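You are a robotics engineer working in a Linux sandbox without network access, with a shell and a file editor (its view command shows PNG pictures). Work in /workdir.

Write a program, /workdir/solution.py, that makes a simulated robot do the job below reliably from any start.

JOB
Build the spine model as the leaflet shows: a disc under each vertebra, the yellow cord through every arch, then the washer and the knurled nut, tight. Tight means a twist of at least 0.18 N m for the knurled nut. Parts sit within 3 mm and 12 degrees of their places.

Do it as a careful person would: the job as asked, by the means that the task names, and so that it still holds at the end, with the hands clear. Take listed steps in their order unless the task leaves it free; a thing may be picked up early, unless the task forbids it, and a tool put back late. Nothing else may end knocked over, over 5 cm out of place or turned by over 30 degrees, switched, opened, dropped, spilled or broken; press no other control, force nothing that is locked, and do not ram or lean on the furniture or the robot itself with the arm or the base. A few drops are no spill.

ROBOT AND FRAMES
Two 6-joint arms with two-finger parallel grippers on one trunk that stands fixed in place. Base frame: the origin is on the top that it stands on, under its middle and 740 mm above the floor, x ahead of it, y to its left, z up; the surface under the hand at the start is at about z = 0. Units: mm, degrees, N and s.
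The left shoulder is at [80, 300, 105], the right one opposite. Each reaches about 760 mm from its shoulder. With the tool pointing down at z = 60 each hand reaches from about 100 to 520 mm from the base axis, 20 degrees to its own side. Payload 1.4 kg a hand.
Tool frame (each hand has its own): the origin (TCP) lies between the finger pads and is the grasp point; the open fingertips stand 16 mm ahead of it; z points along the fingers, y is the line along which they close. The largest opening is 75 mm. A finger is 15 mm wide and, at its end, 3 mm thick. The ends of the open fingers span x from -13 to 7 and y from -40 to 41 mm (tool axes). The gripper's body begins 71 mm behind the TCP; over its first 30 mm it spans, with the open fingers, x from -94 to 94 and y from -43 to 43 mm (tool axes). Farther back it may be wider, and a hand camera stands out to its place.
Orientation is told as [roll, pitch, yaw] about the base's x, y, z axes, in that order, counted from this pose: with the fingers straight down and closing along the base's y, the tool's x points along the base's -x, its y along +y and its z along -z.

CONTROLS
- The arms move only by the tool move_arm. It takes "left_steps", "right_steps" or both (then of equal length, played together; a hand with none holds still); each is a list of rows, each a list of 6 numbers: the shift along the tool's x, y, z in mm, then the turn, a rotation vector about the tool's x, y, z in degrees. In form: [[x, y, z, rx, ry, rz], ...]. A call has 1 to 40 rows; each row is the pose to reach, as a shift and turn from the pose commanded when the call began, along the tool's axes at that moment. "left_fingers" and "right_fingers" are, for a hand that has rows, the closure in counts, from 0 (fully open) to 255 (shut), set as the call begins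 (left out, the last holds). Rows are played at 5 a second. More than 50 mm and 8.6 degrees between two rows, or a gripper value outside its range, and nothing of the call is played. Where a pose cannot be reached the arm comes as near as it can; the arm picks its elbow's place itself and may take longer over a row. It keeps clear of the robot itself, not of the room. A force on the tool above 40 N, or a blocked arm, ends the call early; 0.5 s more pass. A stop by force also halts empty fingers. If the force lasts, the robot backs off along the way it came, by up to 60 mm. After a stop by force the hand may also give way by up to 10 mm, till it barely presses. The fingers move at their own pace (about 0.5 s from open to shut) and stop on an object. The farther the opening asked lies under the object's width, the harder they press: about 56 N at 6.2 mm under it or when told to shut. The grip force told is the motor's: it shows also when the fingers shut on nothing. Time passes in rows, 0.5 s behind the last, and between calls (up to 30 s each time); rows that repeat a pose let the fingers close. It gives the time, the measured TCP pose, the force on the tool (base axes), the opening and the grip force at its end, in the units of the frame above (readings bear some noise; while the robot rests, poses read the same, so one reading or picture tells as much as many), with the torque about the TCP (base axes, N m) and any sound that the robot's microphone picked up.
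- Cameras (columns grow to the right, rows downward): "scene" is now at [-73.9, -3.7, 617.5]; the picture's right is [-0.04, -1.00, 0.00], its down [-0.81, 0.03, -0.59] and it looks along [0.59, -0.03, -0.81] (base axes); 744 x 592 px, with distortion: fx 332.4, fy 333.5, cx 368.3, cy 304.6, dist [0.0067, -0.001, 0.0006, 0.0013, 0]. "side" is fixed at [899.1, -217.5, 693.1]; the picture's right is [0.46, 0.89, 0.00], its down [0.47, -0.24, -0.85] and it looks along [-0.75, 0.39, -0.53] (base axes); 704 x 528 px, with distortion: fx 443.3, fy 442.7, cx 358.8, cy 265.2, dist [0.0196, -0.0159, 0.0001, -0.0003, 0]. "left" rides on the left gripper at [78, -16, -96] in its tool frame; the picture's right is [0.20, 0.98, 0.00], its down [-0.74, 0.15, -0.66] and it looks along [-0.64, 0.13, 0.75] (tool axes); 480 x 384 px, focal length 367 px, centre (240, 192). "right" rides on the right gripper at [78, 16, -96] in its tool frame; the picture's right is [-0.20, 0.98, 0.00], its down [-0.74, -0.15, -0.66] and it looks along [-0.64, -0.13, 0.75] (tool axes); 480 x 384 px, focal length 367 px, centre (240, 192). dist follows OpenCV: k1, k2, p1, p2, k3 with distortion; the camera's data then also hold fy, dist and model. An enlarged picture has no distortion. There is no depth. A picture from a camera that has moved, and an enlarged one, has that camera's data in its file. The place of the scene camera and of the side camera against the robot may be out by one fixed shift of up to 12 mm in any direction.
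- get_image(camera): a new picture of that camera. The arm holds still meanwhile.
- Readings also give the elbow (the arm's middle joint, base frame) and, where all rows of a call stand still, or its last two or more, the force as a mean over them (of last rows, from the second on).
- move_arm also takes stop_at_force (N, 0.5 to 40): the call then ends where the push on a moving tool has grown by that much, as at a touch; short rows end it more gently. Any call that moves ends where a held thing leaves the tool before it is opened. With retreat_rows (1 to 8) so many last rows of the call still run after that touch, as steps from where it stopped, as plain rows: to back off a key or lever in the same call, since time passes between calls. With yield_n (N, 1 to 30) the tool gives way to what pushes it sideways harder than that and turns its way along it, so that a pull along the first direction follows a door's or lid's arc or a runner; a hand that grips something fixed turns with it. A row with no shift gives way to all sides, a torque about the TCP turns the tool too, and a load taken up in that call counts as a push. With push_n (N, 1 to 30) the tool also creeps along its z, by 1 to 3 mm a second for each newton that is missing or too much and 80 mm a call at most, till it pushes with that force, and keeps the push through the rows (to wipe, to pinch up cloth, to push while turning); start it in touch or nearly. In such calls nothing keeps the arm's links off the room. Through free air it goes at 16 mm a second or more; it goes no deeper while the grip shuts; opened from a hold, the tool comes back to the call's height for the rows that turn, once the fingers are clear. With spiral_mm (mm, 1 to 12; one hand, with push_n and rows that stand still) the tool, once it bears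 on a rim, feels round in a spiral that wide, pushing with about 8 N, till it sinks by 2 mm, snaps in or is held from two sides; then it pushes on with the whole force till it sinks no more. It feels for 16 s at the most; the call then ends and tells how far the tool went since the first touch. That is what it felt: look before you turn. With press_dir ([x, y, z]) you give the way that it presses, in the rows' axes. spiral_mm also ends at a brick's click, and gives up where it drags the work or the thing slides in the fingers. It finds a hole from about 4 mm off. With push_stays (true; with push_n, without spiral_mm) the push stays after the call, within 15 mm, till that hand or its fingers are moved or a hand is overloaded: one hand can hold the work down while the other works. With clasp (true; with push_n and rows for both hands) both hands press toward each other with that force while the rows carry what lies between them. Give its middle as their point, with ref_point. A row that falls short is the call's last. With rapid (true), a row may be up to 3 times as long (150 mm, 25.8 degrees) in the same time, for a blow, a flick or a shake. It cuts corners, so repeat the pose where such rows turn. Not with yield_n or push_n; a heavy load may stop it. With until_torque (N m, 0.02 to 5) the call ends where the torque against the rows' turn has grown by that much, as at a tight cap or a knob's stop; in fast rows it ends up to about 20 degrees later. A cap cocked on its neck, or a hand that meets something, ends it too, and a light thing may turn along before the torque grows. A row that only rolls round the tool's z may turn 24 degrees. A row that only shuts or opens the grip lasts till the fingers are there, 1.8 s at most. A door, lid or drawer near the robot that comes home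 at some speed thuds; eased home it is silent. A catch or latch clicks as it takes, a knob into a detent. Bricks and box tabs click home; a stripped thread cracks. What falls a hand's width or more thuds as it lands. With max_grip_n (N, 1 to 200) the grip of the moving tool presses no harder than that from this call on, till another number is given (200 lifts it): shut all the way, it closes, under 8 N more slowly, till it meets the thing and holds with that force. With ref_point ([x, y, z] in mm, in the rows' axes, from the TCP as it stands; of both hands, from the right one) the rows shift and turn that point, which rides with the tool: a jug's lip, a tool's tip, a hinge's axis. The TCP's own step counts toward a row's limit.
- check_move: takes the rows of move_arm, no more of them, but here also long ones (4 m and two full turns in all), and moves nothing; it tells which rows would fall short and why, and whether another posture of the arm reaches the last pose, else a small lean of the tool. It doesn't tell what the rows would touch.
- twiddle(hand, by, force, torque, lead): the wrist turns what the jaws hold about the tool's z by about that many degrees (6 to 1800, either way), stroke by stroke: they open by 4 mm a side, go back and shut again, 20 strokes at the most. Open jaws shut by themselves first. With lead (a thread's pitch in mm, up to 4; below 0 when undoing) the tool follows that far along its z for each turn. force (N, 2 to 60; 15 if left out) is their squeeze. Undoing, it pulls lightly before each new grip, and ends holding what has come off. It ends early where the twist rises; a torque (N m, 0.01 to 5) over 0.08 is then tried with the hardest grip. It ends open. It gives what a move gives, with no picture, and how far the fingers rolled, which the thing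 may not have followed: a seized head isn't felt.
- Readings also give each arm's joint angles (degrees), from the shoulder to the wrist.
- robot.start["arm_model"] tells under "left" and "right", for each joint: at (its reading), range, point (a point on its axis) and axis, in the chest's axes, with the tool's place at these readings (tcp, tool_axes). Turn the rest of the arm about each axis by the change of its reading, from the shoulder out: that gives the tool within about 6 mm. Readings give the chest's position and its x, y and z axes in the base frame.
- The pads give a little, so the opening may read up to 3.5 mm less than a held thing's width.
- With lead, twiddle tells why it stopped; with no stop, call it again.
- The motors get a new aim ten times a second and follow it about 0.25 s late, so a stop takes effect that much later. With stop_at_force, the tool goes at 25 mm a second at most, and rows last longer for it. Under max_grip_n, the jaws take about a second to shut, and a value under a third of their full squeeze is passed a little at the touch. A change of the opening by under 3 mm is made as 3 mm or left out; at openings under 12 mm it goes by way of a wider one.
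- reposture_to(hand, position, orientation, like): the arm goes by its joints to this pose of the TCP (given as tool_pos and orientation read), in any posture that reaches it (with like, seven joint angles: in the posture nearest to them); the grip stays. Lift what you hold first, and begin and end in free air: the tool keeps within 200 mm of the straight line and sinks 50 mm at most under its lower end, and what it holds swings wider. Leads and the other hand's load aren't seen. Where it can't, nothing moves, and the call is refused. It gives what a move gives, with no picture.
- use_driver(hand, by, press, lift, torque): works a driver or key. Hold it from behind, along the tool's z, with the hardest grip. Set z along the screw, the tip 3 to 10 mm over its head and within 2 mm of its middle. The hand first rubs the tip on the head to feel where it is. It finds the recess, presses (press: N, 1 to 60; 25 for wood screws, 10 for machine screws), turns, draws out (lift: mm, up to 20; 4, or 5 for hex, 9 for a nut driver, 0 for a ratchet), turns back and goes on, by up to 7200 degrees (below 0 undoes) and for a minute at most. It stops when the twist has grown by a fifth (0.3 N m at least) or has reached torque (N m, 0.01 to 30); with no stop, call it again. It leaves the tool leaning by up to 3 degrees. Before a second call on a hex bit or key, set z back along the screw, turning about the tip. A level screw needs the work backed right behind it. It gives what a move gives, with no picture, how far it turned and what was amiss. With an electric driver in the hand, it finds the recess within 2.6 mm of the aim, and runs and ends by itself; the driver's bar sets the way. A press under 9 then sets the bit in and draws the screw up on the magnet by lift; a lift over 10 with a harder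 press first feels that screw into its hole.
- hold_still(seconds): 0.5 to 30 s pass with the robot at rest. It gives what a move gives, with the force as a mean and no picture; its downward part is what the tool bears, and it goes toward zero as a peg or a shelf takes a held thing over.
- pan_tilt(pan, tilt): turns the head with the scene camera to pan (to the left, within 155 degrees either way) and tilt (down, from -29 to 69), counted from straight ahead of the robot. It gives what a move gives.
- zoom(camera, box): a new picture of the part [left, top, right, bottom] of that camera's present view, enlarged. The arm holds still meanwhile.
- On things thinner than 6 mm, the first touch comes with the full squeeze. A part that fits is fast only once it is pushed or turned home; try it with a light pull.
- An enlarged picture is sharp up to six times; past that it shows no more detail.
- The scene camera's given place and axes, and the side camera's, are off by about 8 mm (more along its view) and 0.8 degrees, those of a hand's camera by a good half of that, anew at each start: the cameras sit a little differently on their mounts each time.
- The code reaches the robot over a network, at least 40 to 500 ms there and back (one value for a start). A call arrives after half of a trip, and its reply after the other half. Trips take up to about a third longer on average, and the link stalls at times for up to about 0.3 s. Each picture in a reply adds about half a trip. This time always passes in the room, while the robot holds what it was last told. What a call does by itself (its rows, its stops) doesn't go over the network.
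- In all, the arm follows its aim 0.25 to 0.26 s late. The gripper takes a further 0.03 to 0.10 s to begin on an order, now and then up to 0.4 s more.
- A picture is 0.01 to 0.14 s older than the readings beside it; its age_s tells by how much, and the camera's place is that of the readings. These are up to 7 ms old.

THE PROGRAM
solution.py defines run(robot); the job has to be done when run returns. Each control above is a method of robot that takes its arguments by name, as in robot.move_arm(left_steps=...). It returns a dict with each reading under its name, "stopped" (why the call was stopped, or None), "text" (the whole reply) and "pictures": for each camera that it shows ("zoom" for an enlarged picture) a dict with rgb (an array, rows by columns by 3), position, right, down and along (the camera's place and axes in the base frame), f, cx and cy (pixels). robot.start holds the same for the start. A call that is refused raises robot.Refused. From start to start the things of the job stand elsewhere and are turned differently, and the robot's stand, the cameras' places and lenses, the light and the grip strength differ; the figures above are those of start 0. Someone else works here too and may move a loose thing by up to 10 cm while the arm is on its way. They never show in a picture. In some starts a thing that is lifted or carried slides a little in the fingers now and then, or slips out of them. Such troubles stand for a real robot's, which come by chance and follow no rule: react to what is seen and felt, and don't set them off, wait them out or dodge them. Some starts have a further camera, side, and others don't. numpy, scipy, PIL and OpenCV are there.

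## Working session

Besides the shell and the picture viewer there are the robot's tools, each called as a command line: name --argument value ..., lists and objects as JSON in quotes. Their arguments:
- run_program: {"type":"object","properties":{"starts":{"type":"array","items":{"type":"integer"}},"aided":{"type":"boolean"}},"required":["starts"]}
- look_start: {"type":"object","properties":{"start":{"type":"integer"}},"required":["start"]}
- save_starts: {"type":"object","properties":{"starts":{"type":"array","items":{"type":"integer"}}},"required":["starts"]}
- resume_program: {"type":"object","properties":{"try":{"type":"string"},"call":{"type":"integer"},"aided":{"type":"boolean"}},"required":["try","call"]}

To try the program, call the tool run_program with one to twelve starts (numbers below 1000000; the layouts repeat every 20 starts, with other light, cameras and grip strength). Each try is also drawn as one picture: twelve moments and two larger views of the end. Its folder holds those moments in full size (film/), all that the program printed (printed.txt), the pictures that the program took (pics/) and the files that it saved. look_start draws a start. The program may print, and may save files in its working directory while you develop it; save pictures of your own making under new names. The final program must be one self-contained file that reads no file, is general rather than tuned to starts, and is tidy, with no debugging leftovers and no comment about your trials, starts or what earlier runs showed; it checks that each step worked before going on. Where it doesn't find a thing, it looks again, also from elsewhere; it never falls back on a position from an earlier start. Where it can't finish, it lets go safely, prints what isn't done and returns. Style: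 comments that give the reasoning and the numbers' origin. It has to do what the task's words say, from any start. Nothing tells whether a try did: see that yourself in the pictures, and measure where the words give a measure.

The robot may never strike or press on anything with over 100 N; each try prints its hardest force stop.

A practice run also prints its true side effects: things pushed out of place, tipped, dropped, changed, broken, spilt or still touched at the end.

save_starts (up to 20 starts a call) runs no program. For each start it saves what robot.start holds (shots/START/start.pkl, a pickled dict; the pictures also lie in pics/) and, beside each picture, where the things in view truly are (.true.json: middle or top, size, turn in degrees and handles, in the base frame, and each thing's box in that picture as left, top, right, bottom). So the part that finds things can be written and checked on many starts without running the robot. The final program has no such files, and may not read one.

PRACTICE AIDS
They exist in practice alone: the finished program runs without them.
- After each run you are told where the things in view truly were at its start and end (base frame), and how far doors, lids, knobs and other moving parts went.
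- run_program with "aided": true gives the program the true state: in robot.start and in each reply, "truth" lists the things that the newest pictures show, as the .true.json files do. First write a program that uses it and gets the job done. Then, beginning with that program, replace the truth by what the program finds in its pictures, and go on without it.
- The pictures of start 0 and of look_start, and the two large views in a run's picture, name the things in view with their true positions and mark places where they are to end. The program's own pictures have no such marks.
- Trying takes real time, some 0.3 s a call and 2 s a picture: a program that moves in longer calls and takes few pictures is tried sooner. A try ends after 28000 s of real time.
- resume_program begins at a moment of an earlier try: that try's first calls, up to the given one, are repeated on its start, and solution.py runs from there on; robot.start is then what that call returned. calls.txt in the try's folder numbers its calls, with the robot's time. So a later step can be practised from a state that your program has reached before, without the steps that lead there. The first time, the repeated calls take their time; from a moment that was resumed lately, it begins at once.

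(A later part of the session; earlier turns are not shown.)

run_program --starts '[30,109,116,65,117,25,3,114,102,110]'

```text
start 30: the program ran to its end; ended at 409 s after 223 calls; force stops 0; side effects: none; picture: runs/041_start30/film.png
truly, at the start (base frame, mm): spine stand middle [330.0, -18.0, 129.0], turned -93.0 degrees; spinal disc middle [291.0, 115.0, 14.0], turned -76.0 degrees; purple vertebra middle [427.0, -234.0, 22.0], turned -83.0 degrees; spinal disc middle [393.0, 222.0, 14.0], turned -131.0 degrees; blue vertebra middle [412.0, 98.0, 22.0], turned -103.0 degrees; spinal disc middle [488.0, 207.0, 14.0], turned -158.0 degrees; green vertebra middle [272.0, -154.0, 22.0], turned -88.0 degrees; spinal disc middle [252.0, -250.0, 14.0], turned -161.0 degrees; orange vertebra middle [259.0, 249.0, 24.0], turned 173.0 degrees; spinal disc middle [328.0, -286.0, 14.0], turned -70.0 degrees; red vertebra middle [383.0, -146.0, 22.0], turned -99.0 degrees; thick washer middle [554.0, 217.0, 2.0], turned 56.0 degrees; knurled nut middle [487.0, -77.0, 18.0], turned -70.0 degrees; muscle stimulator middle [302.0, -382.0, 59.0], turned -3.0 degrees; suction unit middle [562.0, -397.0, 59.0], turned -3.0 degrees; electrotherapy board middle [427.0, -479.0, 5.0], turned -3.0 degrees
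truly, at the end (base frame, mm): spine stand middle [330.0, -18.0, 129.0], turned -93.0 degrees; spinal disc middle [291.0, 115.0, 14.0], turned -76.0 degrees; purple vertebra middle [427.0, -234.0, 22.0], turned -83.0 degrees; spinal disc middle [393.0, 222.0, 14.0], turned -131.0 degrees; blue vertebra middle [412.0, 98.0, 22.0], turned -103.0 degrees; spinal disc middle [488.0, 207.0, 14.0], turned -158.0 degrees; green vertebra middle [272.0, -154.0, 22.0], turned -88.0 degrees; spinal disc middle [252.0, -250.0, 14.0], turned -161.0 degrees; orange vertebra middle [259.0, 250.0, 24.0], turned 173.0 degrees; spinal disc middle [328.0, -286.0, 14.0], turned -70.0 degrees; red vertebra middle [383.0, -146.0, 22.0], turned -99.0 degrees; thick washer middle [355.0, 145.0, 12.0], turned 40.0 degrees; knurled nut middle [487.0, -77.0, 18.0], turned -70.0 degrees; green plug middle [199.0, -464.0, 17.0], turned 87.0 degrees; muscle stimulator middle [302.0, -382.0, 59.0], turned -3.0 degrees; yellow plug middle [197.0, -495.0, 17.0], turned 87.0 degrees
Done: all parts are on the rod, and the nut took a twist of 0.00 N m.

start 109: the program ran to its end; ended at 291 s after 156 calls; force stops 0; side effects: none; picture: runs/041_start109/film.png
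truly, at the start (base frame, mm): spine stand middle [317.0, -2.0, 129.0], turned -86.0 degrees; spinal disc middle [261.0, 96.0, 14.0], turned 180.0 degrees; purple vertebra middle [441.0, -204.0, 22.0], turned -76.0 degrees; spinal disc middle [345.0, 269.0, 14.0], turned 85.0 degrees; blue vertebra middle [383.0, 123.0, 22.0], turned -96.0 degrees; spinal disc middle [544.0, 287.0, 4.0], turned 119.0 degrees; green vertebra middle [277.0, -145.0, 22.0], turned -81.0 degrees; spinal disc middle [242.0, -243.0, 14.0], turned -86.0 degrees; orange vertebra middle [254.0, 265.0, 22.0], turned 1.0 degrees; spinal disc middle [316.0, -251.0, 14.0], turned -103.0 degrees; red vertebra middle [386.0, -122.0, 22.0], turned -92.0 degrees; thick washer middle [445.0, 82.0, 12.0], turned -86.0 degrees; knurled nut middle [453.0, 21.0, 18.0], turned -61.0 degrees; muscle stimulator middle [337.0, -365.0, 59.0], turned 3.0 degrees; electrotherapy board middle [472.0, -448.0, 5.0], turned 3.0 degrees; blue shorts middle [509.0, 450.0, 33.0], its own corners (two of the hem, then the upper outer ends) [[561.0, 444.0, 1.0], [548.0, 563.0, 1.0], [439.0, 570.0, 5.0], [421.0, 420.0, 3.0]], the middle of its top edge [487.0, 528.0, 1.0], 19% lying open
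truly, at the end (base frame, mm): spine stand middle [317.0, -2.0, 129.0], turned -86.0 degrees; spinal disc middle [261.0, 96.0, 14.0], turned 180.0 degrees; purple vertebra middle [441.0, -204.0, 22.0], turned -76.0 degrees; spinal disc middle [345.0, 269.0, 14.0], turned 85.0 degrees; blue vertebra middle [364.0, 176.0, 22.0], turned -85.0 degrees; spinal disc middle [544.0, 287.0, 4.0], turned 119.0 degrees; green vertebra middle [277.0, -145.0, 22.0], turned -81.0 degrees; spinal disc middle [242.0, -243.0, 14.0], turned -86.0 degrees; orange vertebra middle [254.0, 265.0, 22.0], turned 1.0 degrees; spinal disc middle [316.0, -251.0, 14.0], turned -103.0 degrees; red vertebra middle [386.0, -122.0, 22.0], turned -92.0 degrees; thick washer middle [338.0, 159.0, 35.0], turned -92.0 degrees; knurled nut middle [453.0, 21.0, 18.0], turned -61.0 degrees; red plug middle [248.0, -551.0, 17.0], turned 94.0 degrees; blue plug middle [250.0, -582.0, 17.0], turned 95.0 degrees; muscle stimulator middle [337.0, -365.0, 59.0], turned 3.0 degrees
Setback: the washer is not where it was.
Setback: no washer is to be seen.
Done: all parts are on the rod, and the nut took a twist of 0.00 N m.

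start 116: the program ran to its end; ended at 428 s after 256 calls; force stops 0; side effects: none; picture: runs/041_start116/film.png
truly, at the start (base frame, mm): spine stand middle [353.0, -27.0, 129.0], turned -94.0 degrees; spinal disc middle [283.0, 90.0, 14.0], turned 156.0 degrees; purple vertebra middle [448.0, -244.0, 22.0], turned -84.0 degrees; spinal disc middle [416.0, 195.0, 14.0], turned -94.0 degrees; blue vertebra middle [435.0, 88.0, 22.0], turned -104.0 degrees; spinal disc middle [499.0, 198.0, 14.0], turned -160.0 degrees; green vertebra middle [293.0, -163.0, 22.0], turned -89.0 degrees; spinal disc middle [270.0, -283.0, 14.0], turned 177.0 degrees; orange vertebra middle [317.0, 185.0, 22.0], turned -102.0 degrees; spinal disc middle [335.0, -258.0, 14.0], turned -94.0 degrees; red vertebra middle [404.0, -155.0, 22.0], turned -100.0 degrees; thick washer middle [582.0, 203.0, 2.0], turned -99.0 degrees; knurled nut middle [477.0, -68.0, 18.0], turned 76.0 degrees; muscle stimulator middle [318.0, -375.0, 59.0], turned -4.0 degrees; suction unit middle [577.0, -395.0, 59.0], turned -4.0 degrees; electrotherapy board middle [441.0, -475.0, 5.0], turned -4.0 degrees
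truly, at the end (base frame, mm): spine stand middle [353.0, -27.0, 129.0], turned -94.0 degrees; spinal disc middle [283.0, 90.0, 14.0], turned 156.0 degrees; purple vertebra middle [448.0, -244.0, 22.0], turned -84.0 degrees; spinal disc middle [416.0, 195.0, 14.0], turned -94.0 degrees; blue vertebra middle [435.0, 88.0, 22.0], turned -104.0 degrees; spinal disc middle [499.0, 198.0, 14.0], turned -160.0 degrees; green vertebra middle [293.0, -162.0, 22.0], turned -89.0 degrees; spinal disc middle [270.0, -283.0, 14.0], turned 177.0 degrees; orange vertebra middle [317.0, 185.0, 22.0], turned -102.0 degrees; spinal disc middle [335.0, -258.0, 14.0], turned -94.0 degrees; red vertebra middle [404.0, -155.0, 22.0], turned -100.0 degrees; thick washer middle [342.0, 100.0, 12.0], turned -103.0 degrees; knurled nut middle [477.0, -68.0, 18.0], turned 76.0 degrees; muscle stimulator middle [318.0, -375.0, 59.0], turned -4.0 degrees; yellow lead middle [438.0, -504.0, 13.0]; black lead middle [436.0, -534.0, 13.0]
Setback: the fingers did not close on the washer.
Done: all parts are on the rod, and the nut took a twist of 0.00 N m.

start 65: the program ran to its end; ended at 443 s after 215 calls; force stops 0; side effects: none; picture: runs/041_start65/film.png
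truly, at the start (base frame, mm): spine stand middle [279.0, 3.0, 129.0], turned -90.0 degrees; spinal disc middle [222.0, 123.0, 14.0], turned -90.0 degrees; purple vertebra middle [398.0, -231.0, 22.0], turned 80.0 degrees; spinal disc middle [327.0, 228.0, 14.0], turned -90.0 degrees; blue vertebra middle [353.0, 124.0, 22.0], turned -100.0 degrees; spinal disc middle [396.0, 254.0, 14.0], turned -44.0 degrees; green vertebra middle [229.0, -136.0, 22.0], turned -85.0 degrees; spinal disc middle [210.0, -238.0, 14.0], turned -106.0 degrees; orange vertebra middle [228.0, 212.0, 22.0], turned -98.0 degrees; spinal disc middle [277.0, -229.0, 14.0], turned -90.0 degrees; red vertebra middle [339.0, -121.0, 22.0], turned -96.0 degrees; thick washer middle [412.0, 78.0, 12.0], turned -90.0 degrees; knurled nut middle [439.0, -109.0, 18.0], turned -96.0 degrees; muscle stimulator middle [289.0, -390.0, 59.0], turned 1.0 degrees; blue shorts middle [491.0, 418.0, 33.0], its own corners (two of the hem, then the upper outer ends) [[542.0, 410.0, 1.0], [534.0, 530.0, 1.0], [425.0, 541.0, 5.0], [402.0, 391.0, 3.0]], the middle of its top edge [472.0, 496.0, 1.0], 19% lying open; suction unit middle [549.0, -386.0, 59.0], turned 1.0 degrees
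truly, at the end (base frame, mm): spine stand middle [279.0, 3.0, 129.0], turned -90.0 degrees; spinal disc middle [217.0, 122.0, 14.0], turned -93.0 degrees; purple vertebra middle [398.0, -231.0, 22.0], turned 80.0 degrees; spinal disc middle [327.0, 228.0, 14.0], turned -90.0 degrees; blue vertebra middle [353.0, 124.0, 22.0], turned -100.0 degrees; spinal disc middle [396.0, 254.0, 14.0], turned -44.0 degrees; green vertebra middle [229.0, -136.0, 22.0], turned -85.0 degrees; spinal disc middle [210.0, -238.0, 14.0], turned -106.0 degrees; orange vertebra middle [229.0, 212.0, 22.0], turned -98.0 degrees; spinal disc middle [277.0, -229.0, 14.0], turned -90.0 degrees; red vertebra middle [339.0, -121.0, 22.0], turned -96.0 degrees; thick washer middle [295.0, 170.0, 12.0], turned 114.0 degrees; knurled nut middle [439.0, -109.0, 18.0], turned -96.0 degrees; muscle stimulator middle [289.0, -390.0, 59.0], turned 1.0 degrees; yellow lead middle [421.0, -507.0, 13.0]; black lead middle [421.0, -537.0, 13.0]
Done: all parts are on the rod, and the nut took a twist of 0.00 N m.

start 117: the program ran to its end; ended at 470 s after 227 calls; force stops 0; side effects: none; picture: runs/041_start117/film.png
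truly, at the start (base frame, mm): spine stand middle [310.0, 46.0, 129.0], turned -83.0 degrees; spinal disc middle [246.0, 191.0, 14.0], turned 142.0 degrees; purple vertebra middle [443.0, -150.0, 22.0], turned -73.0 degrees; spinal disc middle [331.0, 276.0, 14.0], turned -83.0 degrees; blue vertebra middle [369.0, 175.0, 22.0], turned -93.0 degrees; spinal disc middle [429.0, 310.0, 14.0], turned 53.0 degrees; green vertebra middle [251.0, -108.0, 22.0], turned 87.0 degrees; spinal disc middle [246.0, -198.0, 14.0], turned -83.0 degrees; orange vertebra middle [205.0, 300.0, 24.0], turned -129.0 degrees; spinal disc middle [335.0, -184.0, 14.0], turned -83.0 degrees; red vertebra middle [383.0, -70.0, 22.0], turned -89.0 degrees; thick washer middle [433.0, 137.0, 12.0], turned -83.0 degrees; knurled nut middle [481.0, -62.0, 18.0], turned -119.0 degrees; muscle stimulator middle [346.0, -317.0, 59.0], turned 7.0 degrees; electrotherapy board middle [485.0, -391.0, 5.0], turned 7.0 degrees; yellow lead middle [488.0, -420.0, 13.0]
truly, at the end (base frame, mm): spine stand middle [310.0, 46.0, 129.0], turned -83.0 degrees; spinal disc middle [246.0, 191.0, 14.0], turned 142.0 degrees; purple vertebra middle [443.0, -150.0, 22.0], turned -73.0 degrees; spinal disc middle [331.0, 275.0, 14.0], turned -83.0 degrees; blue vertebra middle [369.0, 175.0, 22.0], turned -93.0 degrees; spinal disc middle [429.0, 310.0, 14.0], turned 53.0 degrees; green vertebra middle [251.0, -108.0, 22.0], turned 87.0 degrees; spinal disc middle [246.0, -198.0, 14.0], turned -83.0 degrees; orange vertebra middle [206.0, 301.0, 24.0], turned -129.0 degrees; spinal disc middle [335.0, -184.0, 14.0], turned -83.0 degrees; red vertebra middle [384.0, -71.0, 22.0], turned -89.0 degrees;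 thick washer middle [308.0, 212.0, 12.0], turned 8.0 degrees; knurled nut middle [481.0, -62.0, 18.0], turned -119.0 degrees; black plug middle [265.0, -477.0, 17.0], turned 101.0 degrees; red plug middle [269.0, -508.0, 17.0], turned 97.0 degrees; yellow plug middle [262.0, -447.0, 17.0], turned 97.0 degrees
Setback: the washer is not where it was.
Done: all parts are on the rod, and the nut took a twist of 0.00 N m.

start 25: the program ran to its end; ended at 210 s after 110 calls; force stops 0; side effects: none; picture: runs/041_start25/film.png
truly, at the start (base frame, mm): spine stand middle [279.0, 3.0, 129.0], turned -90.0 degrees; spinal disc middle [222.0, 123.0, 14.0], turned -90.0 degrees; purple vertebra middle [398.0, -231.0, 22.0], turned 80.0 degrees; spinal disc middle [327.0, 228.0, 14.0], turned -90.0 degrees; blue vertebra middle [353.0, 124.0, 22.0], turned -100.0 degrees; spinal disc middle [396.0, 254.0, 14.0], turned -44.0 degrees; green vertebra middle [229.0, -136.0, 22.0], turned -85.0 degrees; spinal disc middle [210.0, -238.0, 14.0], turned -106.0 degrees; orange vertebra middle [228.0, 212.0, 22.0], turned -98.0 degrees; spinal disc middle [277.0, -229.0, 14.0], turned -90.0 degrees; red vertebra middle [339.0, -121.0, 22.0], turned -96.0 degrees; thick washer middle [412.0, 78.0, 12.0], turned -90.0 degrees; knurled nut middle [439.0, -109.0, 18.0], turned -96.0 degrees; muscle stimulator middle [289.0, -390.0, 59.0], turned 1.0 degrees; blue shorts middle [491.0, 418.0, 33.0], its own corners (two of the hem, then the upper outer ends) [[542.0, 410.0, 1.0], [534.0, 530.0, 1.0], [425.0, 541.0, 5.0], [402.0, 391.0, 3.0]], the middle of its top edge [472.0, 496.0, 1.0], 19% lying open; suction unit middle [549.0, -386.0, 59.0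], turned 1.0 degrees
truly, at the end (base frame, mm): spine stand middle [279.0, 3.0, 129.0], turned -90.0 degrees; spinal disc middle [222.0, 123.0, 14.0], turned -90.0 degrees; purple vertebra middle [398.0, -231.0, 22.0], turned 80.0 degrees; spinal disc middle [327.0, 228.0, 14.0], turned -90.0 degrees; blue vertebra middle [353.0, 124.0, 22.0], turned -100.0 degrees; spinal disc middle [396.0, 254.0, 14.0], turned -44.0 degrees; green vertebra middle [229.0, -136.0, 22.0], turned -85.0 degrees; spinal disc middle [210.0, -238.0, 14.0], turned -106.0 degrees; orange vertebra middle [228.0, 212.0, 22.0], turned -98.0 degrees; spinal disc middle [277.0, -229.0, 14.0], turned -90.0 degrees; red vertebra middle [339.0, -121.0, 22.0], turned -96.0 degrees; thick washer middle [408.0, 88.0, 12.0], turned -138.0 degrees; knurled nut middle [439.0, -109.0, 18.0], turned -96.0 degrees; green plug middle [192.0, -480.0, 17.0], turned 91.0 degrees; muscle stimulator middle [289.0, -390.0, 59.0], turned 1.0 degrees; green lead middle [420.0, -476.0, 13.0]
Setback: the fingers did not close on the washer.
Setback: the left arm stopped: stopped in row 6 (left hand): the held thing left the tool; the commanded pose is now the measured one.
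Done: all parts are on the rod, and the nut took a twist of 0.00 N m.

start 3: the program ran to its end; ended at 449 s after 234 calls; force stops 0; side effects: none; picture: runs/041_start3/film.png
truly, at the start (base frame, mm): spine stand middle [294.0, 6.0, 129.0], turned -82.0 degrees; spinal disc middle [267.0, 107.0, 14.0], turned 101.0 degrees; purple vertebra middle [431.0, -187.0, 22.0], turned -72.0 degrees; spinal disc middle [311.0, 236.0, 14.0], turned -82.0 degrees; blue vertebra middle [351.0, 136.0, 22.0], turned -92.0 degrees; spinal disc middle [434.0, 169.0, 14.0], turned 12.0 degrees; green vertebra middle [263.0, -139.0, 22.0], turned -77.0 degrees; spinal disc middle [235.0, -239.0, 14.0], turned -82.0 degrees; orange vertebra middle [215.0, 206.0, 22.0], turned -90.0 degrees; spinal disc middle [324.0, -224.0, 14.0], turned -82.0 degrees; red vertebra middle [370.0, -109.0, 22.0], turned -88.0 degrees; thick washer middle [415.0, 99.0, 12.0], turned -82.0 degrees; knurled nut middle [435.0, -40.0, 18.0], turned -82.0 degrees; muscle stimulator middle [330.0, -374.0, 59.0], turned 6.0 degrees; blue shorts middle [455.0, 449.0, 33.0], its own corners (two of the hem, then the upper outer ends) [[507.0, 446.0, 1.0], [487.0, 564.0, 1.0], [378.0, 565.0, 5.0], [369.0, 414.0, 3.0]], the middle of its top edge [429.0, 525.0, 1.0], 19% lying open; green lead middle [468.0, -447.0, 13.0]
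truly, at the end (base frame, mm): spine stand middle [294.0, 6.0, 129.0], turned -82.0 degrees; spinal disc middle [267.0, 107.0, 14.0], turned 101.0 degrees; purple vertebra middle [431.0, -187.0, 22.0], turned -72.0 degrees; spinal disc middle [310.0, 237.0, 14.0], turned -82.0 degrees; blue vertebra middle [351.0, 135.0, 22.0], turned -92.0 degrees; spinal disc middle [434.0, 169.0, 14.0], turned 12.0 degrees; green vertebra middle [263.0, -139.0, 22.0], turned -77.0 degrees; spinal disc middle [235.0, -239.0, 14.0], turned -82.0 degrees; orange vertebra middle [215.0, 205.0, 22.0], turned -90.0 degrees; spinal disc middle [324.0, -224.0, 14.0], turned -82.0 degrees; red vertebra middle [370.0, -109.0, 22.0], turned -88.0 degrees; thick washer middle [283.0, 175.0, 12.0], turned 67.0 degrees; knurled nut middle [435.0, -40.0, 18.0], turned -82.0 degrees; green plug middle [241.0, -473.0, 17.0], turned 97.0 degrees; yellow plug middle [245.0, -504.0, 17.0], turned 97.0 degrees; black plug middle [248.0, -534.0, 17.0], turned 100.0 degrees
Setback: the fingers did not close on the washer.
Done: all parts are on the rod, and the nut took a twist of 0.00 N m.

start 114: the program ran to its end; ended at 542 s after 256 calls; force stops 0; side effects: none; picture: runs/041_start114/film.png
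truly, at the start (base frame, mm): spine stand middle [316.0, 11.0, 129.0], turned -90.0 degrees; spinal disc middle [265.0, 157.0, 14.0], turned 108.0 degrees; purple vertebra middle [425.0, -199.0, 22.0], turned -80.0 degrees; spinal disc middle [354.0, 272.0, 14.0], turned -48.0 degrees; blue vertebra middle [390.0, 132.0, 22.0], turned -100.0 degrees; spinal disc middle [448.0, 249.0, 14.0], turned -122.0 degrees; green vertebra middle [265.0, -128.0, 22.0], turned -85.0 degrees; spinal disc middle [219.0, -236.0, 14.0], turned 170.0 degrees; orange vertebra middle [246.0, 298.0, 17.0], turned -54.0 degrees; spinal disc middle [313.0, -221.0, 14.0], turned -90.0 degrees; red vertebra middle [375.0, -114.0, 22.0], turned -96.0 degrees; thick washer middle [496.0, 283.0, 2.0], turned 77.0 degrees; knurled nut middle [474.0, 12.0, 18.0], turned -23.0 degrees; muscle stimulator middle [308.0, -354.0, 59.0], turned 0.0 degrees; electrotherapy board middle [438.0, -444.0, 5.0], turned 0.0 degrees; suction unit middle [568.0, -354.0, 59.0], turned 0.0 degrees
truly, at the end (base frame, mm): spine stand middle [316.0, 11.0, 129.0], turned -90.0 degrees; spinal disc middle [265.0, 157.0, 14.0], turned 108.0 degrees; purple vertebra middle [425.0, -199.0, 22.0], turned -80.0 degrees; spinal disc middle [355.0, 272.0, 14.0], turned -48.0 degrees; blue vertebra middle [390.0, 131.0, 22.0], turned -100.0 degrees; spinal disc middle [448.0, 249.0, 14.0], turned -122.0 degrees; green vertebra middle [265.0, -128.0, 22.0], turned -85.0 degrees; spinal disc middle [219.0, -236.0, 14.0], turned 170.0 degrees; orange vertebra middle [246.0, 299.0, 16.0], turned -54.0 degrees; spinal disc middle [313.0, -221.0, 14.0], turned -90.0 degrees; red vertebra middle [375.0, -114.0, 22.0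], turned -96.0 degrees; thick washer middle [337.0, 177.0, 12.0], turned -44.0 degrees; knurled nut middle [474.0, 12.0, 18.0], turned -23.0 degrees; muscle stimulator middle [308.0, -354.0, 59.0], turned 0.0 degrees; black lead middle [437.0, -503.0, 13.0]; yellow lead middle [437.0, -473.0, 13.0]
Setback: the left arm stopped: stopped in row 5 (left hand): the held thing left the tool; the commanded pose is now the measured one.
Setback: the fingers did not close on the washer.
Done: all parts are on the rod, and the nut took a twist of 0.00 N m.

start 102: the program ran to its end; ended at 476 s after 238 calls; force stops 0; side effects: none; picture: runs/041_start102/film.png
truly, at the start (base frame, mm): spine stand middle [315.0, 14.0, 129.0], turned -88.0 degrees; spinal disc middle [253.0, 131.0, 14.0], turned -88.0 degrees; purple vertebra middle [433.0, -192.0, 22.0], turned -78.0 degrees; spinal disc middle [353.0, 241.0, 14.0], turned -88.0 degrees; blue vertebra middle [384.0, 137.0, 22.0], turned -98.0 degrees; spinal disc middle [469.0, 290.0, 13.0], turned 131.0 degrees; green vertebra middle [270.0, -128.0, 22.0], turned -83.0 degrees; spinal disc middle [233.0, -225.0, 14.0], turned -88.0 degrees; orange vertebra middle [267.0, 243.0, 22.0], turned 178.0 degrees; spinal disc middle [293.0, -222.0, 14.0], turned 1.0 degrees; red vertebra middle [380.0, -108.0, 22.0], turned -94.0 degrees; thick washer middle [467.0, 180.0, 12.0], turned -17.0 degrees; knurled nut middle [482.0, -32.0, 18.0], turned -76.0 degrees; muscle stimulator middle [324.0, -351.0, 59.0], turned 2.0 degrees; green lead middle [457.0, -433.0, 13.0]; electrotherapy board middle [457.0, -436.0, 5.0], turned 2.0 degrees
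truly, at the end (base frame, mm): spine stand middle [315.0, 14.0, 129.0], turned -88.0 degrees; spinal disc middle [253.0, 131.0, 14.0], turned -88.0 degrees; purple vertebra middle [433.0, -192.0, 22.0], turned -78.0 degrees; spinal disc middle [353.0, 241.0, 14.0], turned -88.0 degrees; blue vertebra middle [384.0, 137.0, 22.0], turned -98.0 degrees; spinal disc middle [470.0, 291.0, 12.0], turned 132.0 degrees; green vertebra middle [271.0, -128.0, 22.0], turned -83.0 degrees; spinal disc middle [233.0, -225.0, 14.0], turned -88.0 degrees; orange vertebra middle [267.0, 243.0, 22.0], turned 178.0 degrees; spinal disc middle [293.0, -222.0, 14.0], turned 1.0 degrees; red vertebra middle [380.0, -108.0, 22.0], turned -94.0 degrees; thick washer middle [326.0, 183.0, 12.0], turned 42.0 degrees; knurled nut middle [482.0, -32.0, 18.0], turned -76.0 degrees; yellow plug middle [230.0, -475.0, 17.0], turned 93.0 degrees; black plug middle [231.0, -505.0, 17.0], turned 96.0 degrees; green plug middle [229.0, -444.0, 17.0], turned 93.0 degrees
Setback: the fingers did not close on the washer.
Done: all parts are on the rod, and the nut took a twist of 0.00 N m.

start 110: the program ran to its end; ended at 419 s after 240 calls; force stops 0; side effects: none; picture: runs/041_start110/film.png
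truly, at the start (base frame, mm): spine stand middle [330.0, -18.0, 129.0], turned -93.0 degrees; spinal disc middle [291.0, 115.0, 14.0], turned -76.0 degrees; purple vertebra middle [427.0, -234.0, 22.0], turned -83.0 degrees; spinal disc middle [393.0, 222.0, 14.0], turned -131.0 degrees; blue vertebra middle [412.0, 98.0, 22.0], turned -103.0 degrees; spinal disc middle [488.0, 207.0, 14.0], turned -158.0 degrees; green vertebra middle [272.0, -154.0, 22.0], turned -88.0 degrees; spinal disc middle [252.0, -250.0, 14.0], turned -161.0 degrees; orange vertebra middle [259.0, 249.0, 24.0], turned 173.0 degrees; spinal disc middle [328.0, -286.0, 14.0], turned -70.0 degrees; red vertebra middle [383.0, -146.0, 22.0], turned -99.0 degrees; thick washer middle [554.0, 217.0, 2.0], turned 56.0 degrees; knurled nut middle [487.0, -77.0, 18.0], turned -70.0 degrees; muscle stimulator middle [302.0, -382.0, 59.0], turned -3.0 degrees; suction unit middle [562.0, -397.0, 59.0], turned -3.0 degrees; electrotherapy board middle [427.0, -479.0, 5.0], turned -3.0 degrees
truly, at the end (base frame, mm): spine stand middle [330.0, -18.0, 129.0], turned -93.0 degrees; spinal disc middle [291.0, 115.0, 14.0], turned -76.0 degrees; purple vertebra middle [427.0, -234.0, 22.0], turned -83.0 degrees; spinal disc middle [393.0, 222.0, 14.0], turned -131.0 degrees; blue vertebra middle [412.0, 98.0, 22.0], turned -103.0 degrees; spinal disc middle [488.0, 206.0, 14.0], turned -158.0 degrees; green vertebra middle [272.0, -154.0, 22.0], turned -88.0 degrees; spinal disc middle [252.0, -250.0, 14.0], turned -161.0 degrees; orange vertebra middle [259.0, 250.0, 24.0], turned 173.0 degrees; spinal disc middle [328.0, -286.0, 14.0], turned -70.0 degrees; red vertebra middle [383.0, -146.0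, 22.0], turned -99.0 degrees; thick washer middle [355.0, 144.0, 12.0], turned 86.0 degrees; knurled nut middle [487.0, -77.0, 18.0], turned -70.0 degrees; green plug middle [199.0, -464.0, 17.0], turned 87.0 degrees; muscle stimulator middle [302.0, -382.0, 59.0], turned -3.0 degrees; yellow plug middle [197.0, -495.0, 17.0], turned 87.0 degrees
Setback: the left arm stopped: stopped in row 4 (left hand): the held thing left the tool; the commanded pose is now the measured one.
Done: all parts are on the rod, and the nut took a twist of 0.00 N m.
```

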